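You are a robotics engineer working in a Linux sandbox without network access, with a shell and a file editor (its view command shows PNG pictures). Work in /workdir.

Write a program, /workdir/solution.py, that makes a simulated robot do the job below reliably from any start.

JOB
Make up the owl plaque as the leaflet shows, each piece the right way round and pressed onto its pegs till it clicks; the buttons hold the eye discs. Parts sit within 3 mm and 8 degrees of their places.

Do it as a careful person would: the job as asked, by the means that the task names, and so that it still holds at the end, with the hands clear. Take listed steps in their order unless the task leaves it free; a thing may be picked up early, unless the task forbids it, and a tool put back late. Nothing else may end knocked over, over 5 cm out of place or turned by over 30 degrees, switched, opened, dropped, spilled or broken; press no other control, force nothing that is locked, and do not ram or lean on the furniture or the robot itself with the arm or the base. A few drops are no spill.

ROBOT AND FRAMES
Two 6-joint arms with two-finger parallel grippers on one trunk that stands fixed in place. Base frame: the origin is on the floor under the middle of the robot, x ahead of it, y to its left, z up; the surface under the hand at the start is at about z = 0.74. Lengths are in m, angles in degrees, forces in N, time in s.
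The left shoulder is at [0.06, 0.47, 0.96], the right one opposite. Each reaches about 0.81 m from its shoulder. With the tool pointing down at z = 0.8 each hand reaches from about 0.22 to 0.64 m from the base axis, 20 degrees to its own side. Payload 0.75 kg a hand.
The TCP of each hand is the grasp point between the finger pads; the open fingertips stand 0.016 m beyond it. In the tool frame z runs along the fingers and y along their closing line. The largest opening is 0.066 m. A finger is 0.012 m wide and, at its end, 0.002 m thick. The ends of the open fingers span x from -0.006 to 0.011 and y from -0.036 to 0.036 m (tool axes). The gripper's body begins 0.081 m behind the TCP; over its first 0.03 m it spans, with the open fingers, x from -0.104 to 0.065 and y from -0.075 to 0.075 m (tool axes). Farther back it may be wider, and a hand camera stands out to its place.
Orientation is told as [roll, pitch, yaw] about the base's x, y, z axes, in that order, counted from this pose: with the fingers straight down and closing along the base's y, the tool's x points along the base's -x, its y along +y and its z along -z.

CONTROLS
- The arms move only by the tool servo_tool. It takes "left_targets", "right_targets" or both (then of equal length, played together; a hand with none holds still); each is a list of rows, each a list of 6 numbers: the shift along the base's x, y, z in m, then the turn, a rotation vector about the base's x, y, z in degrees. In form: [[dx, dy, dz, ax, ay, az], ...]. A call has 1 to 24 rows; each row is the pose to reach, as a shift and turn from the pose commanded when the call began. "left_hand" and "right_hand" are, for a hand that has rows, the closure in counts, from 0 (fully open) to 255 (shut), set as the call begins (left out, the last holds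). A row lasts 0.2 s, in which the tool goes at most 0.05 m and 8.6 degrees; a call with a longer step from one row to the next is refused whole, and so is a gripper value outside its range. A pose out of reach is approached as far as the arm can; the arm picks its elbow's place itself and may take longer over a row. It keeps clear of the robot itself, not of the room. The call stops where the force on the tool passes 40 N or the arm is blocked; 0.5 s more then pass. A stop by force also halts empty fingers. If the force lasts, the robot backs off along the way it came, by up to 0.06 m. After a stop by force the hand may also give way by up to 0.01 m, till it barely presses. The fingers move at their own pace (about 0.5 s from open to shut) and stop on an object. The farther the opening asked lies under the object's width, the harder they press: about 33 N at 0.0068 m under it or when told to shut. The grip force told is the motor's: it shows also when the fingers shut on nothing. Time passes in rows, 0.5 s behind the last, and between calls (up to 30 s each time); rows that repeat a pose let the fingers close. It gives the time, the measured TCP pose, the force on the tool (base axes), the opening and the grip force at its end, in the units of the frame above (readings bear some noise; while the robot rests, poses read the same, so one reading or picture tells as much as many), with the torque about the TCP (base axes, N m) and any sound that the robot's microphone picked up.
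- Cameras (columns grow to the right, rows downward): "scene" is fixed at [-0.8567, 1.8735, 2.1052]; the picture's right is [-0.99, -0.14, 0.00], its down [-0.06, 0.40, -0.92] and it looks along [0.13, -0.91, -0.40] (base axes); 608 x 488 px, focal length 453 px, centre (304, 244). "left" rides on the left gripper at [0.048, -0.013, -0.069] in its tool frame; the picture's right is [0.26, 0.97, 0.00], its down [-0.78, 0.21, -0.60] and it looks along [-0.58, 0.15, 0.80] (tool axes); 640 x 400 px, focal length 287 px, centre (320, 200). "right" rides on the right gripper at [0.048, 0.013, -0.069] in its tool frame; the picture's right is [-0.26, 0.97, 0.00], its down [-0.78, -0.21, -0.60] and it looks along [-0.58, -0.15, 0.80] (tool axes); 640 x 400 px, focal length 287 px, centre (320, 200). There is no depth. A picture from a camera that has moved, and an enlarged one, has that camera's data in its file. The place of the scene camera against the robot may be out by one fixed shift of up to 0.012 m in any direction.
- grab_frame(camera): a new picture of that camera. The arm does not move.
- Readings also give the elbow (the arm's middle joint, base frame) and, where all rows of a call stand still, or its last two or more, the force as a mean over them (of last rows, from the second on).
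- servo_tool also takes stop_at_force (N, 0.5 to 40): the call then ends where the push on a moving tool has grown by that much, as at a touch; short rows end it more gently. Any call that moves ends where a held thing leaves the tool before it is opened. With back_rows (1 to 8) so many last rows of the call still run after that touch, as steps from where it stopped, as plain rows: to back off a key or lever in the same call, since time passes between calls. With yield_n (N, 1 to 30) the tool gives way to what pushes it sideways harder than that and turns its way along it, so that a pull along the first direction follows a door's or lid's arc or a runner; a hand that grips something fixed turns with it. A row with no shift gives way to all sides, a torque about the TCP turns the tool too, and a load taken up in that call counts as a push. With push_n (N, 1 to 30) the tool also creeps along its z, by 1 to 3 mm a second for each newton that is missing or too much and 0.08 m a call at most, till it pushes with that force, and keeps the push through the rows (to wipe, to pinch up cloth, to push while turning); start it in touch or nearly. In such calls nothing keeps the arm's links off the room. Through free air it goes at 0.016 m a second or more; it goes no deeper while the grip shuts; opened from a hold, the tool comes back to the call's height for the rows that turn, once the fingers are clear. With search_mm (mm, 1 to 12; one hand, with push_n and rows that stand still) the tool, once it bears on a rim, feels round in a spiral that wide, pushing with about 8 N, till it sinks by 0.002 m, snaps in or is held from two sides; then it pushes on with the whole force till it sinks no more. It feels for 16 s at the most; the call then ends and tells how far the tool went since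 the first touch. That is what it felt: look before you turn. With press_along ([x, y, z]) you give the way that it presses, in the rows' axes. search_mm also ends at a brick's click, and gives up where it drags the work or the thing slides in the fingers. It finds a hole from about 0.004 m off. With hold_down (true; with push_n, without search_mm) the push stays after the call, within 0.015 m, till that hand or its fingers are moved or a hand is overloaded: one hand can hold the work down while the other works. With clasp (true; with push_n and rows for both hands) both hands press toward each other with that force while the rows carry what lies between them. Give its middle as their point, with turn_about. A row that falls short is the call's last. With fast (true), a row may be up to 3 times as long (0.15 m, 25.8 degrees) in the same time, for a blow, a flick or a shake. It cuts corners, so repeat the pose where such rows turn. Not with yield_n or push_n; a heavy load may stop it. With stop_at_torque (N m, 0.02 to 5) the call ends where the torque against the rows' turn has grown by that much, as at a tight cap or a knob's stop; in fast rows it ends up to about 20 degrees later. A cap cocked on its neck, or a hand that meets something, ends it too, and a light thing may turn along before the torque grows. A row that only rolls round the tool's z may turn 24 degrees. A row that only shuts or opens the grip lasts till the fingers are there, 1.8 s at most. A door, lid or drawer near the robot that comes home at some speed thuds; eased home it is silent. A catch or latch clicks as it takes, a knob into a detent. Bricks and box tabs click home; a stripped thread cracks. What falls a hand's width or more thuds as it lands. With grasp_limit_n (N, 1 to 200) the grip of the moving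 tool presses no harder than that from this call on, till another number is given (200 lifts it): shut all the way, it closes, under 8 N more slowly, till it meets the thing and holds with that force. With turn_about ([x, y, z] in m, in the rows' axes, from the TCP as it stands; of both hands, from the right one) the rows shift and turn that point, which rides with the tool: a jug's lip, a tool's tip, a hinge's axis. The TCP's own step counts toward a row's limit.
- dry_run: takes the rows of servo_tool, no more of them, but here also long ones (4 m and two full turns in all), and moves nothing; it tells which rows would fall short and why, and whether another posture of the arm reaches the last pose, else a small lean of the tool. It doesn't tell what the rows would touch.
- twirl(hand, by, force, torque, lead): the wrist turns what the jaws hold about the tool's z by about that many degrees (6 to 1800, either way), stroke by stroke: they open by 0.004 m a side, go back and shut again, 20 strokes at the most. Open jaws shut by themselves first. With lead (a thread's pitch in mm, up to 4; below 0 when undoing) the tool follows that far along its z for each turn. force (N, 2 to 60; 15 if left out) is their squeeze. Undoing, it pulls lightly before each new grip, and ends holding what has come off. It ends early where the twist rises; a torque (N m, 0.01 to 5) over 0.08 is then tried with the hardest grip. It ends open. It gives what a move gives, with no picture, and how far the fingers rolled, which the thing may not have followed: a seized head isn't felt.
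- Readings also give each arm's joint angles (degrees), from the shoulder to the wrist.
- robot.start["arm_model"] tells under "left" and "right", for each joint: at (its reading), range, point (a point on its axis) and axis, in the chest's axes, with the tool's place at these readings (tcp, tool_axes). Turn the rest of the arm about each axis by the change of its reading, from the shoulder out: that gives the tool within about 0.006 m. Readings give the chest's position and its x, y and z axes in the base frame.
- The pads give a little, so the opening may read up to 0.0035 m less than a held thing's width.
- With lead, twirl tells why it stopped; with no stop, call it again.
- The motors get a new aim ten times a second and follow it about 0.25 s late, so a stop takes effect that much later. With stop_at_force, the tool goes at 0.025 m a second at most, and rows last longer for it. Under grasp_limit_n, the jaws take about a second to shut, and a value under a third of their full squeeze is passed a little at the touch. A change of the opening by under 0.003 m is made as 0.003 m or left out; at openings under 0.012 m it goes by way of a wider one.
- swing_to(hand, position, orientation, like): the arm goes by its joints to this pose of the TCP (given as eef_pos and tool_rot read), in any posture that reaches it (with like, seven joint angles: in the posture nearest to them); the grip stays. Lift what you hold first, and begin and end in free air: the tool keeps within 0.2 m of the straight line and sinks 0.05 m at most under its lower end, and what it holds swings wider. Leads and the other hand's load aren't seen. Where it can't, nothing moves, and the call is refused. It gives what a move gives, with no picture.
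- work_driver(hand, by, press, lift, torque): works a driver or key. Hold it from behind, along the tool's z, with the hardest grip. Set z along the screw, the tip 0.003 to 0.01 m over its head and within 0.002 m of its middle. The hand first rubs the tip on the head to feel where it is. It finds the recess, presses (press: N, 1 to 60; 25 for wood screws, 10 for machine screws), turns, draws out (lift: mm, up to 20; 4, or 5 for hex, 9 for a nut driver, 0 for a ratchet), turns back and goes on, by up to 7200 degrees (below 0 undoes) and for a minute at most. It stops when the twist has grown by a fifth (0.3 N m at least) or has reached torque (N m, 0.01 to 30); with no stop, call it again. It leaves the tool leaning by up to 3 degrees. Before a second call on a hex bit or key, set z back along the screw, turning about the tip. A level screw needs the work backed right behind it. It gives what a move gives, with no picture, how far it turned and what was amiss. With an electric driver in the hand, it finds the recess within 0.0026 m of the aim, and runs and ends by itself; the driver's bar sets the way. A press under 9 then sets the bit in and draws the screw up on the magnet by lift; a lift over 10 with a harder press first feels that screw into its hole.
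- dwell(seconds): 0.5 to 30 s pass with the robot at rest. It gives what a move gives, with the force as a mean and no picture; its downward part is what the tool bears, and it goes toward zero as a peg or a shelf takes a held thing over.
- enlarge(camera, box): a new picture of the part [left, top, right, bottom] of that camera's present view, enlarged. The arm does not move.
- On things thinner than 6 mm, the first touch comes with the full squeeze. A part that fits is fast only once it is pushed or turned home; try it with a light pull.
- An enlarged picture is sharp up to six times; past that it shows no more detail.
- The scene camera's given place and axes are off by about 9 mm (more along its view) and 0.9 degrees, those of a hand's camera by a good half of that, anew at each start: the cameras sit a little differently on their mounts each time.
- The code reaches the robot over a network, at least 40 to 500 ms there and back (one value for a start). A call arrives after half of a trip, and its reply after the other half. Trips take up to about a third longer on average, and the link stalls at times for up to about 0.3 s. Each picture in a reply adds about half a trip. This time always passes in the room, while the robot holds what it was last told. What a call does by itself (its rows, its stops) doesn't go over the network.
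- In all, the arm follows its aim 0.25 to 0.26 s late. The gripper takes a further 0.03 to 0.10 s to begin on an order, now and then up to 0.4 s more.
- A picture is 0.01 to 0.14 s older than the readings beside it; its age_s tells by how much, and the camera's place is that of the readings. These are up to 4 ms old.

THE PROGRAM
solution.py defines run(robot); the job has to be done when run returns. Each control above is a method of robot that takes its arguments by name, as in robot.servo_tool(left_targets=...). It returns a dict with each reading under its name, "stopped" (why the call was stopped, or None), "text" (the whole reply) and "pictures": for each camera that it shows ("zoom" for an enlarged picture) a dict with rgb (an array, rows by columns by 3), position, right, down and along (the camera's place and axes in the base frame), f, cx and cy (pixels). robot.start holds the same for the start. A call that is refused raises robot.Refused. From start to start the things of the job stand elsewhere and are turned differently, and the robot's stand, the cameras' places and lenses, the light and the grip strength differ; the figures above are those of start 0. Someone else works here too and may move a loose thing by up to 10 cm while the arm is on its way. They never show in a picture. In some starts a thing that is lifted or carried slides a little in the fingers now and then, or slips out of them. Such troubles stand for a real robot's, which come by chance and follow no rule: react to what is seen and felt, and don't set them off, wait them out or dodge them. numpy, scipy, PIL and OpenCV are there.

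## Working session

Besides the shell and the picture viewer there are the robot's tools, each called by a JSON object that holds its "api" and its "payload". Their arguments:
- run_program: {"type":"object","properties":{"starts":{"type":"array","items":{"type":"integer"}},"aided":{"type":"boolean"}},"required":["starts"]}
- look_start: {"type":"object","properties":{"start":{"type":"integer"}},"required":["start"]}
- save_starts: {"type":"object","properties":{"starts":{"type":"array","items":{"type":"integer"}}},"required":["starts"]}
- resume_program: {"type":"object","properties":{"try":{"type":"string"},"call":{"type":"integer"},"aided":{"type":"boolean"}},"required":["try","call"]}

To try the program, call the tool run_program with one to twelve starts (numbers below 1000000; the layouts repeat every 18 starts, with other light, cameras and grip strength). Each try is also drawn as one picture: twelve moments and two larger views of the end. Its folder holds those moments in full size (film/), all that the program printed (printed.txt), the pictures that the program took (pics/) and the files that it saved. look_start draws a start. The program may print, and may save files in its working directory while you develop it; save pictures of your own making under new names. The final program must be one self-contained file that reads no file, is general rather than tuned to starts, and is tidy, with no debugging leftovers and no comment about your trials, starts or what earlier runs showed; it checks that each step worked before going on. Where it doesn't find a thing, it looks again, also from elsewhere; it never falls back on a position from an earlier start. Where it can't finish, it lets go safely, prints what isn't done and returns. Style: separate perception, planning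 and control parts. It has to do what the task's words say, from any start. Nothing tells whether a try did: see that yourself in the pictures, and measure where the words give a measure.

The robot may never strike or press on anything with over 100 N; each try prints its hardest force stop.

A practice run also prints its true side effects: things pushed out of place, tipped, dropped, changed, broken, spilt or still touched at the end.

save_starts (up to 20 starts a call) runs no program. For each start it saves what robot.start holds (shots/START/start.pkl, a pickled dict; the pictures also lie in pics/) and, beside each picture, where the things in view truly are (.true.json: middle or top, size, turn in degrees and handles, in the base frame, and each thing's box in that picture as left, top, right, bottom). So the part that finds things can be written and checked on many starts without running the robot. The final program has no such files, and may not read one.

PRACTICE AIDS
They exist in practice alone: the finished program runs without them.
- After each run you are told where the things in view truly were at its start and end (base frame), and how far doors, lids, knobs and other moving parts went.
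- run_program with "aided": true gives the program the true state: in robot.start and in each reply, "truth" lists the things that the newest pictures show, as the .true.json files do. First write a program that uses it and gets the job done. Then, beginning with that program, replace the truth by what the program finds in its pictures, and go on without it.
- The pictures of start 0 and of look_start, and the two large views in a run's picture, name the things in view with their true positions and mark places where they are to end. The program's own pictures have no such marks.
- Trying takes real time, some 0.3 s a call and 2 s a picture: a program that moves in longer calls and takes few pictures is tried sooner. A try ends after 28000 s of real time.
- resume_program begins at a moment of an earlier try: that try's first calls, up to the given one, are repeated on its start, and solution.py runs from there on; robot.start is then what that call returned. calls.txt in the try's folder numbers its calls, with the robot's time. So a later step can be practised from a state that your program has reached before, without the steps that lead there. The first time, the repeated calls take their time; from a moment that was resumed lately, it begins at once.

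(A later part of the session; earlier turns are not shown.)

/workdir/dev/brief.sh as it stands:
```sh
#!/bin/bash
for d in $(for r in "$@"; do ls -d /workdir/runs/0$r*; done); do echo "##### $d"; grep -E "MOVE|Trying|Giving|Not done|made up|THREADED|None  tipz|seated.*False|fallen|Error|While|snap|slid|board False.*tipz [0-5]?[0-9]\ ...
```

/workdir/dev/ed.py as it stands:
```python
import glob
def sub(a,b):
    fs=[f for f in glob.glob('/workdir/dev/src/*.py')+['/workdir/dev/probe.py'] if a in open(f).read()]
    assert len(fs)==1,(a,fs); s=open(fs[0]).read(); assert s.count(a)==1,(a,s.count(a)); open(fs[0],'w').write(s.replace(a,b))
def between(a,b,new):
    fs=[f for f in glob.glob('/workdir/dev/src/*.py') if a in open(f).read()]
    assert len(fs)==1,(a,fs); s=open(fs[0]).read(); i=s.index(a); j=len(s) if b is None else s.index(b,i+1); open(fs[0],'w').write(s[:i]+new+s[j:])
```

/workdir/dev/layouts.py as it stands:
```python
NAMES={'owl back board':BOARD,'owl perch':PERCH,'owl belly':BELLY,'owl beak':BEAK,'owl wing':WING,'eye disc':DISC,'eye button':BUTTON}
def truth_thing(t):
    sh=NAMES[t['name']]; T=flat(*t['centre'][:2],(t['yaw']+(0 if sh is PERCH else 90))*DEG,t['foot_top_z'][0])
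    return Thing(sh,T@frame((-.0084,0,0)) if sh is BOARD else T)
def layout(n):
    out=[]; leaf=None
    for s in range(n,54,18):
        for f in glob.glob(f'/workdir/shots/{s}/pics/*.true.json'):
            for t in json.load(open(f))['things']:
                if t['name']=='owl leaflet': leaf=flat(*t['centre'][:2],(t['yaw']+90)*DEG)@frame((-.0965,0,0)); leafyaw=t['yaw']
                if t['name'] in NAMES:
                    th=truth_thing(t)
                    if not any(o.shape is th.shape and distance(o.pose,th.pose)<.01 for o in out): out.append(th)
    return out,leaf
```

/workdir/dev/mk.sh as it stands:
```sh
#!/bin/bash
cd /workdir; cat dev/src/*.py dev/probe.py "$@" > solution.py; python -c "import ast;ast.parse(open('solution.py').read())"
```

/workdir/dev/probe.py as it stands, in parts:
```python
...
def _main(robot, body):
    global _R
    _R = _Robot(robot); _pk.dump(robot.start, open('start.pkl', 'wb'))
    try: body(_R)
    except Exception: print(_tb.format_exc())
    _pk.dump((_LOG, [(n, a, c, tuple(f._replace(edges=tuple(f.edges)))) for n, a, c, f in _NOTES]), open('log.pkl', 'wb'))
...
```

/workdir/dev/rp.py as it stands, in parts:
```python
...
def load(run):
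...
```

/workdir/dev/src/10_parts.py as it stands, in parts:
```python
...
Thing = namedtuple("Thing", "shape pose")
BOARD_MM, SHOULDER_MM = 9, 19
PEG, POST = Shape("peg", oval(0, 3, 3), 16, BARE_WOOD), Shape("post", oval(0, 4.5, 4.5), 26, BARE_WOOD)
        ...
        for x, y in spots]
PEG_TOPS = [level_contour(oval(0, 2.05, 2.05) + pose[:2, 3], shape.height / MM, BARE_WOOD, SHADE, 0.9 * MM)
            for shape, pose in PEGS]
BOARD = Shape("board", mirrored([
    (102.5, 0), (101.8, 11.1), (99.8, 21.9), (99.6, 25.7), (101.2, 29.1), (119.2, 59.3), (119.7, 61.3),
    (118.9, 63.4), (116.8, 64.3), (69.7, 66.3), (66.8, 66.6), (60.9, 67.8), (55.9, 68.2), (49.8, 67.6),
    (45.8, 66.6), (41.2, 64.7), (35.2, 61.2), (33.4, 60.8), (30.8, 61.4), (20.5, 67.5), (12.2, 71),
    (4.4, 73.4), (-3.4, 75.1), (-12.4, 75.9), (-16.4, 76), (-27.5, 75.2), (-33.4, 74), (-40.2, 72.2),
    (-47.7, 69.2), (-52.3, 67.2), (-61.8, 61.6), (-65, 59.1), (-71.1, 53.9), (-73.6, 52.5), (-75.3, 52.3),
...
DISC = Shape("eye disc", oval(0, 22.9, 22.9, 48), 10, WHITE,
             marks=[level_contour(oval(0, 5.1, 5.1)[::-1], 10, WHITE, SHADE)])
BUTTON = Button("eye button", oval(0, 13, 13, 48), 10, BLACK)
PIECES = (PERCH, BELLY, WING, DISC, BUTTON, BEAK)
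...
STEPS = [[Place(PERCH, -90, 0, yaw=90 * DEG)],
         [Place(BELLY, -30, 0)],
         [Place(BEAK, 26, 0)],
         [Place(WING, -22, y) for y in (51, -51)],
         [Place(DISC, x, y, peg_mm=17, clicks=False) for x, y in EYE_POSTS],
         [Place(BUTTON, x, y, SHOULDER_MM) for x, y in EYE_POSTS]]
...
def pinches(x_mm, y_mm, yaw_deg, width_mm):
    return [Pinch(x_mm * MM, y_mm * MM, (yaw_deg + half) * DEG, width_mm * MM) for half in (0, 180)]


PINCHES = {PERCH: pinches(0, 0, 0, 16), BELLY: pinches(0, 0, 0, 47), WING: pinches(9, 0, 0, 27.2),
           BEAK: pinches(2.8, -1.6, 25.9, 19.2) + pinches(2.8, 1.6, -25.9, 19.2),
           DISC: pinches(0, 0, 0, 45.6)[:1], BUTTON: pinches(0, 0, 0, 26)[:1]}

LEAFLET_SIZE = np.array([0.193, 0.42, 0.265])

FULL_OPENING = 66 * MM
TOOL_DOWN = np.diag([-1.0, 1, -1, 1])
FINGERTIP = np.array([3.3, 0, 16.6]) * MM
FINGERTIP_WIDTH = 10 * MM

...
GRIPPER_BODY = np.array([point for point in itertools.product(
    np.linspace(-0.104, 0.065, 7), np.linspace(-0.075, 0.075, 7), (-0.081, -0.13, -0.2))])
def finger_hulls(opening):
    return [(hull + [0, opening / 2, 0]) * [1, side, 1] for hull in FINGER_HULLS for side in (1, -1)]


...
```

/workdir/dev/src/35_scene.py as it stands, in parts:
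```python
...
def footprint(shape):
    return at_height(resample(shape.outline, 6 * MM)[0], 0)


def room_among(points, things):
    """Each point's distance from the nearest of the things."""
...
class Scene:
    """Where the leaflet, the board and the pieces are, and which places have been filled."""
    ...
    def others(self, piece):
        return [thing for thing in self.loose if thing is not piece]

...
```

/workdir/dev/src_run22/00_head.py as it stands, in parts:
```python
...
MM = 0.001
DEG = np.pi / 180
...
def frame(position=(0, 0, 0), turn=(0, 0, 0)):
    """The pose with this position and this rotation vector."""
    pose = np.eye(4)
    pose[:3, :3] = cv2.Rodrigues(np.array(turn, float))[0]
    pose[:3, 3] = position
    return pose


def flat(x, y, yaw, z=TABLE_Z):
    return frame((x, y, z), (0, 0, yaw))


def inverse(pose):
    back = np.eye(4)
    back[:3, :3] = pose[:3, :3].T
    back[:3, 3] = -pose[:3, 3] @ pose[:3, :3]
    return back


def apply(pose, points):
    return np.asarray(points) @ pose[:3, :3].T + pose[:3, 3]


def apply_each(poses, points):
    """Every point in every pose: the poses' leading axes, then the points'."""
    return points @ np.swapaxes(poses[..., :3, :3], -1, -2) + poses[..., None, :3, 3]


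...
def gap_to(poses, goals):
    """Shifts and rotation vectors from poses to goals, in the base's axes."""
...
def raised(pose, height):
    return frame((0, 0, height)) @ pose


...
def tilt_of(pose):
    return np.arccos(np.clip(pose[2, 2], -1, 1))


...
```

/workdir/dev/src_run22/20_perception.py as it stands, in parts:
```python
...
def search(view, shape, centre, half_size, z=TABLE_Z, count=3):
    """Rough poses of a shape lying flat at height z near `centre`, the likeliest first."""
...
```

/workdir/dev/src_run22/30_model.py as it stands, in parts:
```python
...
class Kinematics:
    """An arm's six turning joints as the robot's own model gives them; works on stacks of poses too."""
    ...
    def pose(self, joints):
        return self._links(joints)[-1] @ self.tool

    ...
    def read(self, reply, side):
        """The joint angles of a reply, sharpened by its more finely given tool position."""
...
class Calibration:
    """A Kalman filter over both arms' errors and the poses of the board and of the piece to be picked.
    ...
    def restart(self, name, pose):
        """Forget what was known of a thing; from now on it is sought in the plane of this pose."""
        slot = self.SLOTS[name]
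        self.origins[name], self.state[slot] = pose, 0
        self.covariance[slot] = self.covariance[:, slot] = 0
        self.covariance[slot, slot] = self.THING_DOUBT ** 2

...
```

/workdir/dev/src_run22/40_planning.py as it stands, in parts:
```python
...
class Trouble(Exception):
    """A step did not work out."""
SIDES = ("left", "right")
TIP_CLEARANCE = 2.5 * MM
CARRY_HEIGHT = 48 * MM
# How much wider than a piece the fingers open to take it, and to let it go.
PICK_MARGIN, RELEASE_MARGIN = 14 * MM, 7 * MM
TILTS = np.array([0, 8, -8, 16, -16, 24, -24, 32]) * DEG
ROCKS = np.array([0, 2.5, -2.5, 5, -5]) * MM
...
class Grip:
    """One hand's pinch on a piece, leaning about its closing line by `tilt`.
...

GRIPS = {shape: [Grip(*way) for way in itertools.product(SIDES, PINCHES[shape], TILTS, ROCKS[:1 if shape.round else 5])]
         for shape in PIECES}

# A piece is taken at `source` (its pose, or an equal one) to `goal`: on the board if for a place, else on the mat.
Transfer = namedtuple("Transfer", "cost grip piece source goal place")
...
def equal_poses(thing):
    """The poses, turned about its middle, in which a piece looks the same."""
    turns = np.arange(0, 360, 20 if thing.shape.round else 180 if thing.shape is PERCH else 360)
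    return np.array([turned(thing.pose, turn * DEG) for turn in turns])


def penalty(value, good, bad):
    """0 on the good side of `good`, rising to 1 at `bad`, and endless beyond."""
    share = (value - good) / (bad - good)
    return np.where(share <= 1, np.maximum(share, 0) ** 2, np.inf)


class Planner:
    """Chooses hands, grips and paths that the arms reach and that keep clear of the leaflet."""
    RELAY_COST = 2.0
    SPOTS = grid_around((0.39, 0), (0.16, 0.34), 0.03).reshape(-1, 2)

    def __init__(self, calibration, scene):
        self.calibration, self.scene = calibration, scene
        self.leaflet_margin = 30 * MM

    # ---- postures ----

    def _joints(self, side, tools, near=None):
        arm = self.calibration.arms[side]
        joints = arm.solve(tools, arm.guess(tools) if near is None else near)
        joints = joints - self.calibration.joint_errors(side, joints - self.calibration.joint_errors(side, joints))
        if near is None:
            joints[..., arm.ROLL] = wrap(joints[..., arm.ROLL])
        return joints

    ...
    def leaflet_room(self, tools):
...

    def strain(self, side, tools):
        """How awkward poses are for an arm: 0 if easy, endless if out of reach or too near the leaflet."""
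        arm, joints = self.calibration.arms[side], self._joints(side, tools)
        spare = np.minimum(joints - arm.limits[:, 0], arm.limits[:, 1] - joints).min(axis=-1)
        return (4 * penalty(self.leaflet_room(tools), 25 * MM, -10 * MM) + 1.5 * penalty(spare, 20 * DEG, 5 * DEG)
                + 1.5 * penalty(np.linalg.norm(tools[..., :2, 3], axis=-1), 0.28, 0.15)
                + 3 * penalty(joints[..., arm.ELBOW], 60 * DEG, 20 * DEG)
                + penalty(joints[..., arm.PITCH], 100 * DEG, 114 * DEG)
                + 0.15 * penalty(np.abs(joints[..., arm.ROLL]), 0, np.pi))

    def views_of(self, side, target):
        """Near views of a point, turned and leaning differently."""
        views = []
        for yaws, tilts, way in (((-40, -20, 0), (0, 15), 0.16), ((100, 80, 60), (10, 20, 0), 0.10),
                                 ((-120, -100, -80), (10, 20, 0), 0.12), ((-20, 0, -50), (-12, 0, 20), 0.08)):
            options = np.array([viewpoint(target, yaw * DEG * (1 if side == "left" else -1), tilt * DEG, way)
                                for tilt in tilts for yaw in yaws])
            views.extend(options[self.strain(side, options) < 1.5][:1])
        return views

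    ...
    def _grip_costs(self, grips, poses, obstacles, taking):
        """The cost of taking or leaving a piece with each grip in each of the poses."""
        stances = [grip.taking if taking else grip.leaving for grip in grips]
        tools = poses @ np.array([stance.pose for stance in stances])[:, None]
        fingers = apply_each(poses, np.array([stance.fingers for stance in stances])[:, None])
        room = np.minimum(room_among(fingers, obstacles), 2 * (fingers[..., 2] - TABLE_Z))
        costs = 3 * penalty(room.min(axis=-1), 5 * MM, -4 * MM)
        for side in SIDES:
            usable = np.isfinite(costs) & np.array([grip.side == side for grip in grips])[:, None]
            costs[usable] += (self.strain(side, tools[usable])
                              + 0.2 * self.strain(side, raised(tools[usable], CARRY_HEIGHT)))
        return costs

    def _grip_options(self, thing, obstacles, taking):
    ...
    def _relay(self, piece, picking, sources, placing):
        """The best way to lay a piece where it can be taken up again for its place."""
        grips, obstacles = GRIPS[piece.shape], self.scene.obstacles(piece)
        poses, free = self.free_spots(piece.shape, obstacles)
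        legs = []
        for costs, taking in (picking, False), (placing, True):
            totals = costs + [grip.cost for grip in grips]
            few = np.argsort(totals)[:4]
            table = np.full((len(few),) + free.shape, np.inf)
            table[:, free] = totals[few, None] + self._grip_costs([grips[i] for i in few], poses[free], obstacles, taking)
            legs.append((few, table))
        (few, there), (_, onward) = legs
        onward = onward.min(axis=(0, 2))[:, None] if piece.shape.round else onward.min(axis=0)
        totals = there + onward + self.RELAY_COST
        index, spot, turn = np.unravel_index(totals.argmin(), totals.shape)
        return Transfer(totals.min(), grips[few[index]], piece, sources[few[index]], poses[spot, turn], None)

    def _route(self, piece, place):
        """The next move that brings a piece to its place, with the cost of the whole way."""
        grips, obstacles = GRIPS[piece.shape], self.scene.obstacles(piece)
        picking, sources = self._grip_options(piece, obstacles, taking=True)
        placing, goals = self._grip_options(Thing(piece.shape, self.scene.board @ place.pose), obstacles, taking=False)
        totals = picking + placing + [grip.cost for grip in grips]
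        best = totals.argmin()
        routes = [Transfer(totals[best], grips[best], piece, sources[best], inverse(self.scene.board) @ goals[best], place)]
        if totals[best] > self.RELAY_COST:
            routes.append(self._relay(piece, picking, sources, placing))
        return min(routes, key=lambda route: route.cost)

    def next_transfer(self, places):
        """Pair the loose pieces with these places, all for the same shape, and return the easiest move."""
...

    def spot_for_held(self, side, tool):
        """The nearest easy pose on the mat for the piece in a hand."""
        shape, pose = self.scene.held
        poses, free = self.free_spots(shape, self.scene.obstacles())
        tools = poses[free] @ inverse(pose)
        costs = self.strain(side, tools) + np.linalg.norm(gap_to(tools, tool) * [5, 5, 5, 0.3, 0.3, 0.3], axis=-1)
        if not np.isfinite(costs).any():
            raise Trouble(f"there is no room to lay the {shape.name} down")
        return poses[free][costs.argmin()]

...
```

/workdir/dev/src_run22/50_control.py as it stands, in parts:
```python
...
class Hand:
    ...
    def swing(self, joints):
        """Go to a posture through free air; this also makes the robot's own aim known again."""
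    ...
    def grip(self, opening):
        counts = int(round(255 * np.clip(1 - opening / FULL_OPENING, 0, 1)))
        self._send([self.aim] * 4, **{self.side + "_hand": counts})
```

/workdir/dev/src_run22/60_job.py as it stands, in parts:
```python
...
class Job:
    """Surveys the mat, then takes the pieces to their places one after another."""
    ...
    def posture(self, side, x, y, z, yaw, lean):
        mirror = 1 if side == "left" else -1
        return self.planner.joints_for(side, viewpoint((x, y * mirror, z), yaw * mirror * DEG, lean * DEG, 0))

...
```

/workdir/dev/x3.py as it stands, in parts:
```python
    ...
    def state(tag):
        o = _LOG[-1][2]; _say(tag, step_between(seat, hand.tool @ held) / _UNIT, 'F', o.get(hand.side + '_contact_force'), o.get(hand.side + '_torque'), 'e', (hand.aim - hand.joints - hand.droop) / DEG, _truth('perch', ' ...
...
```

```bash
cd /workdir; dev/brief.sh 21 22 | cut -c1-200; grep -n -B3 -A60 "MOVE perch" runs/022_start4/printed.txt | cut -c1-200 | sed -n 20,64p
```

```text
##### /workdir/runs/021_start3
[38] === MOVE perch right tilt 0 rock 0.0 cost 0.00  clock None
xx(snap)[97] === MOVE belly left tilt 0 rock 0.0 cost 0.04  clock 151.6
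Trying again: the left arm was stopped: stopped in row 5 (left hand): the held thing left the tool; the commanded pose is now the measured one.
[121] === MOVE belly left tilt 0 rock 0.0 cost 0.03  clock None
(snap)[157] === MOVE beak left tilt -8 rock 0.0 cost 0.59  clock 230.4
x(snap)[198] === MOVE wing right tilt 0 rock 0.0 cost 0.07  clock 272.0
(snap)[234] === MOVE wing left tilt 0 rock 0.0 cost 0.10  clock 315.9
(snap)[274] === MOVE eye disc left tilt 8 rock 0.0 cost 0.30  clock 363.3
[302] === MOVE eye disc right tilt 8 rock 0.0 cost 0.49  clock None
xx[348] === MOVE eye button right tilt 8 rock 0.0 cost 0.70  clock None
[360] piece eye button None  tipz 3.5
[361] === MOVE eye button right tilt 24 rock 0.0 cost 2.10  clock 467.4
[372] piece eye button None  tipz 5.8
[380] === MOVE eye button right tilt 8 rock 0.0 cost 0.68  clock None
[390] === MOVE eye button right tilt 24 rock 0.0 cost 5.18  clock 518.0
[406] held True [ 0.47  0.1   1.76 -0.15 -3.01  0.  ] slid
xxxx(snap)[457] === MOVE eye button right tilt 24 rock 0.0 cost 2.32  clock 600.2
[460] piece eye button None  tipz 55.6
[469] fallen [('eye button', '(0.5345 -0.1445 0.7404 yaw -0.9 tilt 23.5)')]
[469] === MOVE eye button right tilt 24 rock 0.0 cost 4.15  clock None
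[473] piece eye button None  tipz 54.1
[486] === MOVE eye button right tilt 24 rock 0.0 cost 1.80  clock None
xxxxxxxxxxxTrying again: the eye button does not go onto its pegs.
[593] === MOVE eye button right tilt 24 rock 0.0 cost 1.79  clock 754.1
[608] held True [ 1.17  0.09  2.3  -0.26 -3.14  0.  ] slid
x(snap)The owl plaque is made up.
##### /workdir/runs/022_start0
[38] === MOVE perch right tilt 0 rock 0.0 cost 0.58  clock None
Trying again: the right arm was stopped: out of reach.
[65] === MOVE perch right tilt 0 rock 0.0 cost 0.59  clock 150.2
Trying again: the right arm was stopped: out of reach.
[88] === MOVE perch right tilt 0 rock 0.0 cost 0.60  clock 186.8
Trying again: the right arm was stopped: out of reach.
[109] === MOVE perch right tilt 0 rock 0.0 cost 0.61  clock 221.6
Trying again: the right arm was stopped: out of reach.
[130] === MOVE perch right tilt 0 rock 0.0 cost 0.61  clock 256.4
Trying again: the right arm was stopped: out of reach.
[151] === MOVE perch right tilt 0 rock 0.0 cost 0.61  clock 290.7
Trying again: the right arm was stopped: out of reach.
[173] === MOVE perch right tilt 0 rock 0.0 cost 0.62  clock 326.4
Trying again: the right arm was stopped: out of reach.
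Giving up: too many tries have failed.
Not done: perch, belly, beak, wing, wing, eye disc, eye disc, eye button, eye button.
##### /workdir/runs/022_start1
[26] === MOVE perch right tilt 0 rock 0.0 cost 2.15 RELAY (0.2600 0.0200 0.7400 yaw -90.0 tilt 0.0) clock None
[47] === MOVE perch left tilt 0 rock 0.0 cost 0.07  clock 117.7
[64] board False (0.3289 0.1612 0.7400 yaw 162.0 tilt 0.0)  tipz 52.0
Trying again: the board is not where it was.
[74] === MOVE perch left tilt 0 rock 0.0 cost 0.03  clock 160.2
[87] board False (0.3295 0.1609 0.7400 yaw 162.4 tilt 0.0)  tipz 50.6
Trying again: the board is not where it was.
[97] === MOVE perch left tilt 0 rock 0.0 cost 0.03  clock 190.5
[108] board False (0.3295 0.1610 0.7400 yaw 162.3 tilt 0.0)  tipz 46.1
Trying again: the board is not where it was.
[118] === MOVE perch left tilt 0 rock 0.0 cost 0.03  clock 218.5
[129] board False (0.3295 0.1611 0.7400 yaw 162.3 tilt 0.0)  tipz 48.9
Trying again: the board is not where it was.
[139] === MOVE perch left tilt 0 rock 0.0 cost 0.03  clock 247.4
[150] board False (0.3296 0.1610 0.7400 yaw 162.4 tilt 0.0)  tipz 46.6
Trying again: the board is not where it was.
[160] === MOVE perch left tilt 0 rock 0.0 cost 0.03  clock 275.7
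[171] board False (0.3295 0.1612 0.7400 yaw 162.3 tilt 0.0)  tipz 47.2
Trying again: the board is not where it was.
Giving up: too many tries have failed.
Not done: perch, belly, beak, wing, wing, eye disc, eye disc, eye button, eye button.
##### /workdir/runs/022_start2
[38] === MOVE perch right tilt 8 rock 0.0 cost 0.30  clock None
xxxxxxx[111] board False (0.3408 -0.0201 0.7400 yaw 168.8 tilt 0.0)  tipz 25.7
xx[127] board False (0.3409 -0.0202 0.7400 yaw 168.7 tilt 0.0)  tipz 23.8
xxTrying again: the perch does not go onto its pegs.
[152] === MOVE perch right tilt -8 rock 0.0 cost 0.31  clock 228.6
[165] board False (0.3409 -0.0205 0.7400 yaw 168.6 tilt 0.0)  tipz 50.6
Trying again: the board is not where it was.
[175] === MOVE perch right tilt -8 rock 0.0 cost 0.31  clock 259.6
[189] board False (0.3403 -0.0201 0.7400 yaw 168.6 tilt 0.0)  tipz 51.2
Trying again: the board is not where it was.
[199] === MOVE perch right tilt -8 rock 0.0 cost 0.31  clock 287.4
[211] board False (0.3403 -0.0203 0.7400 yaw 168.7 tilt 0.0)  tipz 52.1
Trying again: the board is not where it was.
[221] === MOVE perch right tilt -8 rock 0.0 cost 0.31  clock 313.3
[234] board False (0.3405 -0.0205 0.7400 yaw 168.6 tilt 0.0)  tipz 49.9
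Trying again: the board is not where it was.
[244] === MOVE perch right tilt -8 rock 0.0 cost 0.31  clock 340.4
[259] board False (0.3402 -0.0202 0.7400 yaw 168.7 tilt 0.0)  tipz 52.8
Trying again: the board is not where it was.
[269] === MOVE perch right tilt -8 rock 0.0 cost 0.31  clock 369.4
[281] board False (0.3406 -0.0202 0.7400 yaw 168.7 tilt 0.0)  tipz 52.0
Trying again: the board is not where it was.
Giving up: too many tries have failed.
Not done: perch, belly, beak, wing, wing, eye disc, eye disc, eye button, eye button.
##### /workdir/runs/022_start4
[32] === MOVE perch right tilt -24 rock 0.0 cost 2.45  clock None
xxxxxxxxxxxTrying again: the perch does not go onto its pegs.
[151] === MOVE perch left tilt 8 rock 0.0 cost 0.51  clock 253.0
xxxx[206] board False (0.3889 0.0488 0.7400 yaw -11.2 tilt 0.0)  tipz 10.9
[206] THREADED perch bias [ 0.65 -0.51  1.13  0.03 -0.16 -0.01]
(snap)[224] === MOVE belly left tilt 0 rock 0.0 cost 0.11  clock 348.9
xxxxxx[295] THREADED belly bias [ 0.35 -0.3   1.38  0.41 -0.33  0.19]
(snap)[310] === MOVE beak left tilt -8 rock 0.0 cost 0.29  clock 452.7
[337] THREADED beak bias [ 1.07 -0.09  1.02 -0.18 -0.11 -1.69]
(snap)[354] === MOVE wing left tilt 0 rock 0.0 cost 0.10  clock 509.0
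[377] THREADED wing bias [ 0.51 -0.28  0.98 -0.24  0.01 -0.03]
(snap)[394] === MOVE wing right tilt 0 rock 0.0 cost 0.37  clock 566.3
[416] THREADED wing bias [ 0.49  0.02  2.04 -0.33 -0.11  0.01]
(snap)[432] === MOVE eye disc right tilt 24 rock 0.0 cost 2.03  clock 620.7
[463] THREADED eye disc bias [ 0.08 -0.34  1.38  0.29 -0.05 -0.29]
[466] === MOVE eye disc right tilt 0 rock 0.0 cost 2.30 RELAY (0.2900 -0.0400 0.7400 yaw 60.0 tilt 0.0) clock None
[487] === MOVE eye disc left tilt -8 rock 0.0 cost 0.27  clock 714.4
[507] held True [ 1.12 -0.16 -1.   -0.34 -1.51 -0.  ] slid
[507] board False (0.3899 0.0479 0.7400 yaw -11.1 tilt 0.0)  tipz 52.9
Trying again: the board is not where it was.
[511] board False (0.3899 0.0479 0.7400 yaw -11.1 tilt 0.0)  tipz 51.3
[517] === MOVE eye disc left tilt -8 rock 0.0 cost 0.27  clock 760.4
[547] THREADED eye disc bias [ 0.49  0.76  0.01  0.2  -0.11  0.04]
[550] === MOVE eye button right tilt 16 rock 0.0 cost 0.88  clock None
[574] THREADED eye button bias [-0.01  0.38  0.72  0.55 -0.26  0.06]
(snap)[586] === MOVE eye button right tilt 0 rock 0.0 cost 2.26 RELAY (0.2900 -0.0400 0.7400 yaw 60.0 tilt 0.0) clock 859.7
[599] board False (0.3908 0.0470 0.7400 yaw -11.8 tilt 0.0)  tipz 52.0
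[605] === MOVE eye button left tilt -8 rock 0.0 cost 0.26  clock 894.3
x[644] THREADED eye button bias [ 0.62 -0.57  1.17  0.04  0.05  0.03]
(snap)The owl plaque is made up.
30-[55] steer left [-0.54 -1.35 -0.32 -0.28  0.11  0.13] droop [ 0.06 -1.18 -0.48  0.05 -0.36  0.02]
31-[56] steer left [ 0.44  0.12 -0.7  -0.1  -0.05  0.18] droop [ 0.06 -1.18 -0.48  0.05 -0.36  0.02]
32-[57] steer left [-0.33 -0.95 -1.32 -0.39  0.15  0.18] droop [ 0.06 -1.18 -0.48  0.05 -0.36  0.02]
33-[58] steer left [-0.25 -1.07 -2.91 -0.38  0.1   0.15] droop [ 0.06 -1.18 -0.48  0.05 -0.36  0.02]
34-[59] steer left [-0.33 -1.65 -4.51 -0.53  0.09  0.24] droop [ 0.06 -1.18 -0.48  0.05 -0.36  0.02]
35-[59] sink to 6.5 off [-0.33 -1.65 -6.51 -0.53  0.09  0.24] F [-3.2 -8.1  7.1]
36-[60] steer left [-0.34 -0.44  3.8   0.09  0.04  0.15] droop [ 0.06 -1.46 -0.41  0.12 -0.25 -0.08]
37-[61] held True [ 0.52 -0.03 -0.24 -0.14  0.42  0.26] 
38-[61] board True (0.3909 0.0504 0.7400 yaw -10.6 tilt 0.0) seen 0.11 agr 0.80 tipz 23.7
39-[63] steer left [ 0.29 -0.5   0.83 -0.23  0.07 -0.  ] droop [ 0.07 -1.46 -0.2  -0.04 -0.12 -0.01]
40-[64] steer left [ 1.89  0.09 -0.56  0.02 -0.08  0.01] droop [ 0.07 -1.46 -0.2  -0.04 -0.12 -0.01]
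41-[65] steer left [ 1.89 -0.1  -2.66 -0.02 -0.06 -0.14] droop [ 0.07 -1.46 -0.2  -0.04 -0.12 -0.01]
42-[66] steer left [ 1.58  0.25 -3.74  0.01 -0.11 -0.13] droop [ 0.07 -1.46 -0.2  -0.04 -0.12 -0.01]
43-[66] sink to 7.7 off [ 1.58  0.25 -7.74  0.01 -0.11 -0.13] F [-3.4 -7.2  2.2]
44-[67] steer left [ 0.31  0.29 -0.67 -0.01  0.07 -0.35] droop [ 0.07 -1.41 -0.21 -0.07 -0.13  0.24]
45-[68] held True [ 0.52 -0.02 -0.26 -0.12  0.47  0.25] 
46-[68] board True (0.3903 0.0503 0.7400 yaw -10.4 tilt 0.0) seen 0.18 agr 0.83 tipz 27.1
47-[71] steer left [ 0.58  0.65  0.59  0.1  -0.07 -0.04] droop [ 0.08 -1.27 -0.4  -0.13 -0.12  0.22]
48-[72] steer left [ 0.66  1.02  0.12  0.3   0.03 -0.04] droop [ 0.08 -1.27 -0.4  -0.13 -0.12  0.22]
49-[73] steer left [ 0.31  0.27 -1.5   0.15  0.13 -0.01] droop [ 0.08 -1.27 -0.4  -0.13 -0.12  0.22]
50-[74] steer left [ 0.38  0.12 -2.68  0.07  0.19 -0.1 ] droop [ 0.08 -1.27 -0.4  -0.13 -0.12  0.22]
51-[75] steer left [ 0.17 -0.17 -4.68  0.    0.19 -0.04] droop [ 0.08 -1.27 -0.4  -0.13 -0.12  0.22]
52-[75] sink to 6.7 off [ 0.17 -0.17 -6.68  0.    0.19 -0.04] F [-4.2 -7.6  6.8]
53-[76] steer left [ 0.58  0.16  0.99  0.15 -0.14  0.26] droop [ 0.08 -1.31 -0.4  -0.13 -0.16 -0.02]
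54-[77] held True [ 0.49 -0.03 -0.24 -0.17  0.52  0.23] 
55-[77] board True (0.3907 0.0504 0.7400 yaw -10.6 tilt 0.0) seen 0.14 agr 0.77 tipz 26.2
56-[81] steer left [ 1.77  0.87  1.02  0.33 -0.02 -0.22] droop [ 0.06 -1.02 -0.41 -0.06 -0.02 -0.12]
57-[82] steer left [ 1.88  0.86  0.85  0.47 -0.11 -0.2 ] droop [ 0.06 -1.02 -0.41 -0.06 -0.02 -0.12]
58-[83] steer left [ 1.18 -0.06 -0.76  0.38 -0.04 -0.22] droop [ 0.06 -1.02 -0.41 -0.06 -0.02 -0.12]
59-[84] steer left [-0.19 -2.21 -1.89 -0.43  0.41 -0.2 ] droop [ 0.06 -1.02 -0.41 -0.06 -0.02 -0.12]
60-[85] steer left [-0.31 -2.24 -3.67 -0.48  0.45 -0.29] droop [ 0.06 -1.02 -0.41 -0.06 -0.02 -0.12]
61-[85] sink to 5.7 off [-0.31 -2.24 -5.67 -0.48  0.45 -0.29] F [-0.5 -0.3  7.3]
62-[86] steer left [ 0.2   1.85  7.04  0.7  -0.23 -0.14] droop [ 0.06 -1.56 -0.41 -0.03 -0.09 -0.08]
63-[87] held True [ 0.61 -0.06 -0.05 -0.43 -1.23  0.11] 
64-[87] board True (0.3901 0.0502 0.7400 yaw -10.6 tilt 0.0) seen 0.11 agr 0.95 tipz 20.2
65-[91] steer left [-0.7  -2.52 -2.28 -0.48  0.27  0.03] droop [ 0.01 -1.36 -0.42  0.22  0.05 -0.33]
66-[92] steer left [-0.04 -0.93 -2.16 -0.32  0.15  0.04] droop [ 0.01 -1.36 -0.42  0.22  0.05 -0.33]
67-[93] steer left [ 0.16 -0.43 -1.15 -0.12  0.04 -0.11] droop [ 0.01 -1.36 -0.42  0.22  0.05 -0.33]
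68-[94] steer left [-0.22 -1.29 -3.07 -0.37  0.04  0.  ] droop [ 0.01 -1.36 -0.42  0.22  0.05 -0.33]
69-[94] sink to 7.1 off [-0.22 -1.29 -7.07 -0.37  0.04  0.  ] F [-2.9 -5.5  5.6]
70-[95] steer left [-1.36  0.65  1.75 -0.07 -0.05 -0.04] droop [ 0.08 -1.43 -0.42  0.14  0.14 -0.1 ]
71-[96] held True [ 0.68 -0.04 -0.09 -0.19 -1.14  0.17] 
72-[96] board True (0.3902 0.0501 0.7400 yaw -10.5 tilt 0.0) seen 0.12 agr 0.97 tipz 25.3
73-[100] steer left [ 0.57  0.96  0.15  0.05 -0.31 -0.1 ] droop [ 0.09 -1.17 -0.42 -0.01  0.08  0.01]
74-[101] steer left [ 0.16  0.74 -0.24  0.05  0.04 -0.15] droop [ 0.09 -1.17 -0.42 -0.01  0.08  0.01]
```

```bash
cd /workdir; cp -r dev/src dev/src_ctx5; cat > /tmp/e1.py <<'E'
exec(open('/workdir/dev/ed.py').read())
sub('''PEG_TOPS = [''','''MIDDLE_PEG = flat(-9 * MM, 0, 0, BOARD_MM * MM)
PEG_TOPS = [''')
sub('''           DISC: pinches(0, 0, 0, 45.6)[:1], BUTTON: pinches(0, 0, 0, 26)[:1]}
''','''           DISC: pinches(0, 0, 0, 45.6)[:1], BUTTON: pinches(0, 0, 0, 26)[:1], PEG: pinches(0, 0, 0, 6)[:1]}
''')
sub('''LEAFLET_SIZE = np.array([0.193, 0.42, 0.265])
''','''LEAFLET_SIZE = np.array([0.193, 0.42, 0.265])

# The robot refuses to take a hand behind and below this edge of its platform, or into an arm's pedestal.
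PLATFORM_FRONT, PLATFORM_TOP = 0.178, 0.843
PEDESTAL_RADIUS, PEDESTAL_TOP = 0.11, 0.95
''')
sub('''GRIPS = {shape: [Grip(*way) for way in itertools.product(SIDES, PINCHES[shape], TILTS, ROCKS[:1 if shape.round else 5])]
         for shape in PIECES}
''','''GRIPS = {shape: [Grip(*way) for way in itertools.product(SIDES, ways, TILTS, ROCKS[:1] if shape.round else ROCKS)]
         for shape, ways in PINCHES.items()}
''')
sub('''CARRY_HEIGHT = 48 * MM
''','''CARRY_HEIGHT = 48 * MM
# How far below a piece's place the arm is aimed while it presses.
PRESS_DEPTH = 12 * MM
''')
between('''    def strain(self, side, tools):''','''    def views_of''','''    def _body_room(self, side, joints, opening):
        """How far the gripper stays from the robot's platform and pedestal, as the robot reckons it."""
        arm = self.calibration.arms[side]
        points = apply_each(arm.pose(joints), np.vstack([GRIPPER_BODY] + finger_hulls(opening)))
        off_axis = np.linalg.norm(points[..., :2] - arm.points[0, :2], axis=-1)
        return np.minimum(np.maximum(points[..., 0] - PLATFORM_FRONT, points[..., 2] - PLATFORM_TOP),
                          np.maximum(off_axis - PEDESTAL_RADIUS, points[..., 2] - PEDESTAL_TOP)).min(axis=-1)

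    def strain(self, side, tools, opening=FULL_OPENING):
        """How awkward poses are for an arm: 0 if easy, endless if out of reach or too near to something."""
        arm, joints = self.calibration.arms[side], self._joints(side, tools)
        spare = np.minimum(joints - arm.limits[:, 0], arm.limits[:, 1] - joints).min(axis=-1)
        return (4 * penalty(self.leaflet_room(tools), 25 * MM, -10 * MM)
                + 4 * penalty(self._body_room(side, joints, opening), 15 * MM, 0)
                + 1.5 * penalty(spare, 20 * DEG, 5 * DEG)
                + 3 * penalty(joints[..., arm.ELBOW], 60 * DEG, 20 * DEG)
                + penalty(joints[..., arm.PITCH], 100 * DEG, 114 * DEG)
                + 0.15 * penalty(np.abs(joints[..., arm.ROLL]), 0, np.pi))

''')
sub('''        for side in SIDES:
            usable = np.isfinite(costs) & np.array([grip.side == side for grip in grips])[:, None]
            costs[usable] += (self.strain(side, tools[usable])
                              + 0.2 * self.strain(side, raised(tools[usable], CARRY_HEIGHT)))
        return costs
''','''        opening = grips[0].pinch.width + PICK_MARGIN
        for side in SIDES:
            usable = np.isfinite(costs) & np.array([grip.side == side for grip in grips])[:, None]
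            for height, weight in (0 if taking else -PRESS_DEPTH, 1), (CARRY_HEIGHT, 0.2):
                costs[usable] += weight * self.strain(side, raised(tools[usable], height), opening)
        return costs

    def _own_costs(self, grips):
        """What the grips cost anywhere; one that has given trouble is less welcome."""
        return np.array([grip.cost + self.TROUBLE_COST * self.troubles.count(grip) for grip in grips])
''')
sub('''            totals = costs + [grip.cost for grip in grips]
            few = np.argsort(totals)[:4]
            table = np.full((len(few),) + free.shape, np.inf)
            table[:, free] = totals[few, None] + self._grip_costs([grips[i] for i in few], poses[free], obstacles, taking)
''','''            totals = costs + self._own_costs(grips)
            few = np.argsort(totals)[:4]
            table = np.full((len(few),) + free.shape, np.inf)
            table[:, free] = self._grip_costs([grips[i] for i in few], poses[free], obstacles, taking)
            table += totals[few, None, None]
''')
sub('''        totals = picking + placing + [grip.cost for grip in grips]
        best = totals.argmin()
        routes = [Transfer(totals[best], grips[best], piece, sources[best], inverse(self.scene.board) @ goals[best], place)]
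''','''        totals = picking + placing + self._own_costs(grips)
        best = totals.argmin()
        goal = inverse(self.scene.board) @ goals[best]
        routes = [Transfer(totals[best], grips[best], piece, sources[best], goal, place)]
''')
sub('''    RELAY_COST = 2.0
''','''    RELAY_COST, SLIDE_COST, TROUBLE_COST = 2.0, 1.5, 0.5
''')
sub('''        self.leaflet_margin = 30 * MM

''','''        self.leaflet_margin = 30 * MM
        self.troubles = []

''')
sub('''    def spot_for_held(self''','''    def board_shift(self, place, drawn):
        """How far to slide the board from the robot, or back, for this place; it has been `drawn` so far."""
        grips, shifts = GRIPS[place.shape], np.arange(-drawn, 0.1 - drawn, 0.01)
        poses = equal_poses(Thing(place.shape, self.scene.board @ place.pose))
        costs = np.array([np.min(self._grip_costs(grips, frame((shift, 0, 0)) @ poses, [], taking=False)
                                 + self._own_costs(grips)[:, None]) for shift in shifts])
        costs += 10 * (drawn + shifts) + 2 * (drawn + shifts > 0.035) + self.SLIDE_COST * (np.abs(shifts) > 5 * MM)
        return shifts[costs.argmin()]

    def slide(self, shift):
        """The hand that best slides the board by its middle peg, and its pose on the board."""
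        grips, peg = GRIPS[PEG], Thing(PEG, self.scene.board @ MIDDLE_PEG)
        poses = equal_poses(peg)
        costs = self._own_costs(grips)[:, None] + sum(
            self._grip_costs(grips, frame((way, 0, 0)) @ poses, [], taking=True) for way in (0, shift))
        if costs.min() == np.inf:
            raise Trouble("neither arm can slide the board")
        index, turn = np.unravel_index(costs.argmin(), costs.shape)
        return grips[index].side, inverse(self.scene.board) @ poses[turn] @ grips[index].taking.pose

    def spot_for_held(self''')
sub('''        costs = self.strain(side, tools) + np.linalg.norm(gap_to(tools, tool) * [5, 5, 5, 0.3, 0.3, 0.3], axis=-1)
''','''        costs = self.strain(side, tools) + np.linalg.norm(gap_to(tools, tool) * [5, 5, 5, 0.3, 0.3, 0.3], axis=-1)
''')
E
python /tmp/e1.py
cat > /tmp/t11.py <<'E'
exec(open('dev/dv.py').read()); exec(open('dev/layouts.py').read())
for n in range(18):
    things,leaf=layout(n); st=pickle.load(open(f'shots/{n}/start.pkl','rb'))
    cal=Calibration({s:Kinematics(st,s) for s in SIDES}); sc=Scene(cal); pl=Planner(cal,sc); sc.leaflet=leaf; pl.leaflet_margin=8*MM; sc.bare_mat[:]=True
    if len(sys.argv)>1:
        rng=np.random.default_rng(int(sys.argv[1])+n)
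        for s in SIDES: cal.state[cal.SLOTS[s][:6]]=rng.normal(size=6)*np.array([1,1.3,1.3,2,2,2])*DEG
    board=[t for t in things if t.shape is BOARD][0]; cal.restart('board',board.pose); sc.loose=[t for t in things if t is not board]
    t0=time.time(); out=[]; drawn=0
    for step in STEPS:
        for _ in range(5):
            places=[p for p in step if p not in sc.filled]
            if not places or not any(t.shape is step[0].shape for t in sc.loose): break
            try:
                if step in STEPS[:2]:
                    sh=pl.board_shift(places[0],drawn)
                    if abs(sh)>.005:
                        side,tool=pl.slide(sh); drawn+=sh; cal.restart('board',frame((sh,0,0))@sc.board)
                        out.append('SLIDE%s%.0f(room %.0f)'%(side[0],sh*100,room_among(apply(sc.board,footprint(BOARD)),sc.loose).min()*1000)); continue
                m=pl.next_transfer(places)
            except Trouble as e: out.append('FAIL '+step[0].shape.name); break
            out.append(f'{step[0].shape.name[-4:]}:{m.grip.side[0]}{m.cost:.1f}/{m.grip.tilt/DEG:.0f}'+('' if tilt_of(m.grip.rocked)<.01 else 'R%.0f'%(tilt_of(m.grip.rocked)/DEG))+('' if m.place else '>(%.2f,%.2f)'%tuple(m.goal[:2,3])))
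            sc.loose=sc.others(m.piece)
            if m.place: sc.filled.append(m.place)
            else: sc.loose.append(Thing(m.piece.shape,m.goal))
    print(n,' '.join(out),'%.1fs'%(time.time()-t0))
E
python /tmp/t11.py; python /tmp/t11.py 100
```

```text
0 SLIDEl9(room 37) erch:r1.7/-8R9 SLIDEl-8(room 37) elly:l0.0/0 wing:r0.1/0 wing:l0.3/-8 disc:l0.1/0 disc:r0.1/0 tton:r0.0/0 tton:r0.8/16 3.9s
1 erch:r3.2/-16>(0.32,0.02) erch:l0.1/0 elly:r5.1/16R3>(0.29,0.02) elly:l0.1/0 beak:l1.1/0 wing:l0.0/0 wing:r2.2/0>(0.29,0.02) wing:l0.0/0 disc:l0.0/0 disc:l0.6/8 tton:l0.3/-8 tton:r2.6/8>(0.26,-0.01) tton:l0.0/0 15.6s
2 erch:r0.4/8 elly:l0.7/8 beak:l0.1/0 wing:r0.1/0 wing:l1.3/0 disc:l0.0/0 disc:r0.2/0 tton:r2.2/24 tton:r2.4/24 15.9s
3 erch:r0.0/0 elly:l0.1/0 beak:l0.6/-8 wing:r0.1/0 wing:l0.1/0 disc:l0.3/-8 disc:r0.6/8 tton:r0.8/8 tton:r2.4/24 10.3s
4 erch:r2.5/-24 elly:l0.1/0 beak:l0.3/-8 wing:l0.1/0 wing:r0.5/8 disc:r1.1/16 disc:r3.6/32 tton:r1.0/16 tton:r2.3/0>(0.29,-0.04) tton:l0.3/-8 20.0s
5 SLIDEl6(room 39) erch:r0.2/0 SLIDEl-6(room 50) elly:l0.1/0 beak:l0.6/0 wing:r0.2/0 wing:l0.5/8 disc:l0.0/0 disc:r0.8/16 tton:r0.8/16 tton:r2.0/24 7.4s
6 erch:r0.0/0 elly:l2.1/0>(0.29,-0.01) elly:r0.0/0 beak:l2.5/0>(0.29,0.02) beak:r0.4/-8 wing:r0.0/0 wing:l2.4/0>(0.29,0.02) wing:r0.4/-8 disc:r0.7/8 disc:l4.6/16>(0.26,0.02) disc:r1.6/16 tton:r0.8/8 tton:r1.5/16 21.3s
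7 erch:r0.7/16 elly:l2.4/0>(0.29,0.05) elly:r0.3/8 beak:l2.8/8>(0.29,0.02) beak:r0.1/0 wing:r0.1/0 wing:l0.5/8 disc:r0.0/0 disc:l1.7/16 tton:r0.0/0 tton:r0.3/-8 8.9s
8 erch:r0.1/0 elly:l2.1/16 beak:l2.3/24 wing:r0.1/0 wing:l0.6/8 disc:r0.9/16 disc:r2.1/24 tton:r0.8/16 tton:r2.0/24 24.9s
9 SLIDEl3(room 4) erch:r0.5/0 elly:l0.1/0 beak:l0.4/8 wing:r0.1/0 wing:l0.1/0 disc:r0.3/-8 disc:l0.5/8 tton:r0.4/8 tton:l2.6/24 10.4s
10 erch:r0.0/0 elly:r1.0/16 wing:r0.1/0 wing:l5.7/0R11>(0.26,-0.01) wing:r0.0/0 disc:r0.0/0 disc:l2.3/-8>(0.32,-0.01) disc:r0.1/0 tton:r0.0/0 tton:r0.0/0 14.7s
11 erch:r4.9/0>(0.29,-0.10) erch:l2.9/24 elly:l3.2/0>(0.29,0.08) elly:r1.1/16 beak:l1.3/16 wing:r0.3/8 wing:l1.2/16 disc:r0.0/0 disc:r0.4/8 tton:r0.0/0 tton:r2.2/24 17.2s
12 erch:r1.4/16 elly:l2.1/0>(0.26,0.02) elly:r0.0/0 beak:l3.6/-16>(0.29,0.02) beak:r0.1/0 wing:r0.0/0 wing:l1.6/8 disc:r0.0/0 disc:l1.9/24 tton:r0.0/0 tton:r1.2/16 13.9s
13 erch:r1.2/-8 elly:l2.4/8>(0.29,0.02) elly:r0.1/0 beak:l2.1/0>(0.29,-0.01) beak:r0.0/0 wing:r0.1/0 wing:l2.0/0>(0.29,0.02) wing:r0.0/0 disc:r0.0/0 disc:l1.8/16 tton:r0.0/0 15.0s
14 erch:r0.4/8 elly:l1.3/0 beak:l0.3/8 wing:l0.1/0 wing:r6.8/24R5>(0.35,-0.34) wing:r0.7/8 disc:l0.3/-8 disc:r2.2/24 tton:r2.1/24 tton:r2.3/0>(0.29,-0.04) tton:l0.3/-8 36.6s
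15 SLIDEr7(room 50) erch:r2.3/8R9 SLIDEr-7(room 50) elly:r1.2/16 beak:l5.3/24>(0.32,-0.01) beak:r0.0/0 wing:r0.4/-8 wing:r1.0/-8 disc:r0.0/0 disc:l2.0/0>(0.29,-0.01) disc:r0.0/0 tton:r0.0/0 tton:r0.0/0 15.2s
16 erch:r4.8/8R9 elly:r1.8/24 beak:l1.8/16 wing:r0.0/0 wing:l2.9/8 disc:r0.0/0 disc:l0.4/8 tton:r0.1/0 tton:r0.2/0 12.3s
17 erch:r3.8/0>(0.29,-0.10) erch:l1.8/24 elly:l0.1/0 beak:l0.0/0 wing:l0.1/0 wing:r2.1/8R5 disc:r0.6/8 disc:l0.9/16 tton:r0.4/8 18.6s
Still running in the background as job /tmp/bash_jobs.1000/00a840ea3683 (pid 4928).
```

```bash
cd /workdir; cat > dev/x8.py <<'E'
import re
def _body(robot):
    job = Job(robot); out = []
    side = 'right'
    hand = job.hands[side]; job.hand = hand
    def probe(y, z, yaw, tilt, roll=0):
        start = hand.arm.pose(hand.aim); lo, hi = 0.15, 0.36; why = ''
        for n in range(2):
            xs = np.linspace(hi, lo, 22)
            tools = np.array([frame((x, y, z), (0, 0, yaw * DEG)) @ frame(turn=(roll * DEG, 0, 0)) @ frame(turn=(0, tilt * DEG, 0)) @ TOOL_DOWN for x in np.r_[0.36, xs]])
            rows = np.array([np.r_[t[:3, 3] - start[:3, 3], Rotation.from_matrix(t[:3, :3] @ start[:3, :3].T).as_rotvec() / DEG] for t in tools])
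            txt = robot._r.dry_run(**{side + '_targets': rows.tolist()})['text']
            m = re.search(r'\(row (\d+): ([^;]*);', txt)
            if not m: return np.nan if n == 0 else lo, 'free'
            k = int(m.group(1)) - 2; why = m.group(2)
            if k < 1: return np.nan, why
            hi, lo = xs[k - 1], xs[k]
        return hi, why
    for y, first, yaws in ((-0.2, 60, range(0, 181, 15)), (-0.2, -60, range(-15, -181, -15))):
        hand.swing(job.posture(side, 0.36, 0.2, 0.9, -first, 0))
        for yaw in yaws:
            rs = [probe(y=y, z=z, yaw=yaw, tilt=0) for z in (0.755, 0.745, 0.73, 0.71, 0.68, 0.64)]
            out.append((yaw, rs)); print(yaw, ' '.join('%.1f%s' % ((r[0] - .178) * 1000, '' if 'body' in r[1] or 'free' in r[1] else '!') for r in rs))
    _pk.dump(out, open('map.pkl', 'wb'))
def run(robot): _main(robot, _body)
E
dev/mk.sh dev/x8.py; cat /tmp/bash_jobs.1000/00a840ea3683/stdout | tail -18
```

```text
0 SLIDEl9(room 37) erch:r1.7/-8R9 SLIDEl-8(room 37) elly:l0.0/0 wing:r0.1/0 wing:l0.3/-8 disc:l0.1/0 disc:r0.1/0 tton:r0.0/0 tton:r0.8/16 3.9s
1 erch:r3.2/-16>(0.32,0.02) erch:l0.1/0 elly:r5.1/16R3>(0.29,0.02) elly:l0.1/0 beak:l1.1/0 wing:l0.0/0 wing:r2.2/0>(0.29,0.02) wing:l0.0/0 disc:l0.0/0 disc:l0.6/8 tton:l0.3/-8 tton:r2.6/8>(0.26,-0.01) tton:l0.0/0 15.6s
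2 erch:r0.4/8 elly:l0.7/8 beak:l0.1/0 wing:r0.1/0 wing:l1.3/0 disc:l0.0/0 disc:r0.2/0 tton:r2.2/24 tton:r2.4/24 15.9s
3 erch:r0.0/0 elly:l0.1/0 beak:l0.6/-8 wing:r0.1/0 wing:l0.1/0 disc:l0.3/-8 disc:r0.6/8 tton:r0.8/8 tton:r2.4/24 10.3s
4 erch:r2.5/-24 elly:l0.1/0 beak:l0.3/-8 wing:l0.1/0 wing:r0.5/8 disc:r1.1/16 disc:r3.6/32 tton:r1.0/16 tton:r2.3/0>(0.29,-0.04) tton:l0.3/-8 20.0s
5 SLIDEl6(room 39) erch:r0.2/0 SLIDEl-6(room 50) elly:l0.1/0 beak:l0.6/0 wing:r0.2/0 wing:l0.5/8 disc:l0.0/0 disc:r0.8/16 tton:r0.8/16 tton:r2.0/24 7.4s
6 erch:r0.0/0 elly:l2.1/0>(0.29,-0.01) elly:r0.0/0 beak:l2.5/0>(0.29,0.02) beak:r0.4/-8 wing:r0.0/0 wing:l2.4/0>(0.29,0.02) wing:r0.4/-8 disc:r0.7/8 disc:l4.6/16>(0.26,0.02) disc:r1.6/16 tton:r0.8/8 tton:r1.5/16 21.3s
7 erch:r0.7/16 elly:l2.4/0>(0.29,0.05) elly:r0.3/8 beak:l2.8/8>(0.29,0.02) beak:r0.1/0 wing:r0.1/0 wing:l0.5/8 disc:r0.0/0 disc:l1.7/16 tton:r0.0/0 tton:r0.3/-8 8.9s
8 erch:r0.1/0 elly:l2.1/16 beak:l2.3/24 wing:r0.1/0 wing:l0.6/8 disc:r0.9/16 disc:r2.1/24 tton:r0.8/16 tton:r2.0/24 24.9s
9 SLIDEl3(room 4) erch:r0.5/0 elly:l0.1/0 beak:l0.4/8 wing:r0.1/0 wing:l0.1/0 disc:r0.3/-8 disc:l0.5/8 tton:r0.4/8 tton:l2.6/24 10.4s
10 erch:r0.0/0 elly:r1.0/16 wing:r0.1/0 wing:l5.7/0R11>(0.26,-0.01) wing:r0.0/0 disc:r0.0/0 disc:l2.3/-8>(0.32,-0.01) disc:r0.1/0 tton:r0.0/0 tton:r0.0/0 14.7s
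11 erch:r4.9/0>(0.29,-0.10) erch:l2.9/24 elly:l3.2/0>(0.29,0.08) elly:r1.1/16 beak:l1.3/16 wing:r0.3/8 wing:l1.2/16 disc:r0.0/0 disc:r0.4/8 tton:r0.0/0 tton:r2.2/24 17.2s
12 erch:r1.4/16 elly:l2.1/0>(0.26,0.02) elly:r0.0/0 beak:l3.6/-16>(0.29,0.02) beak:r0.1/0 wing:r0.0/0 wing:l1.6/8 disc:r0.0/0 disc:l1.9/24 tton:r0.0/0 tton:r1.2/16 13.9s
13 erch:r1.2/-8 elly:l2.4/8>(0.29,0.02) elly:r0.1/0 beak:l2.1/0>(0.29,-0.01) beak:r0.0/0 wing:r0.1/0 wing:l2.0/0>(0.29,0.02) wing:r0.0/0 disc:r0.0/0 disc:l1.8/16 tton:r0.0/0 15.0s
14 erch:r0.4/8 elly:l1.3/0 beak:l0.3/8 wing:l0.1/0 wing:r6.8/24R5>(0.35,-0.34) wing:r0.7/8 disc:l0.3/-8 disc:r2.2/24 tton:r2.1/24 tton:r2.3/0>(0.29,-0.04) tton:l0.3/-8 36.6s
15 SLIDEr7(room 50) erch:r2.3/8R9 SLIDEr-7(room 50) elly:r1.2/16 beak:l5.3/24>(0.32,-0.01) beak:r0.0/0 wing:r0.4/-8 wing:r1.0/-8 disc:r0.0/0 disc:l2.0/0>(0.29,-0.01) disc:r0.0/0 tton:r0.0/0 tton:r0.0/0 15.2s
16 erch:r4.8/8R9 elly:r1.8/24 beak:l1.8/16 wing:r0.0/0 wing:l2.9/8 disc:r0.0/0 disc:l0.4/8 tton:r0.1/0 tton:r0.2/0 12.3s
17 erch:r3.8/0>(0.29,-0.10) erch:l1.8/24 elly:l0.1/0 beak:l0.0/0 wing:l0.1/0 wing:r2.1/8R5 disc:r0.6/8 disc:l0.9/16 tton:r0.4/8 18.6s
```

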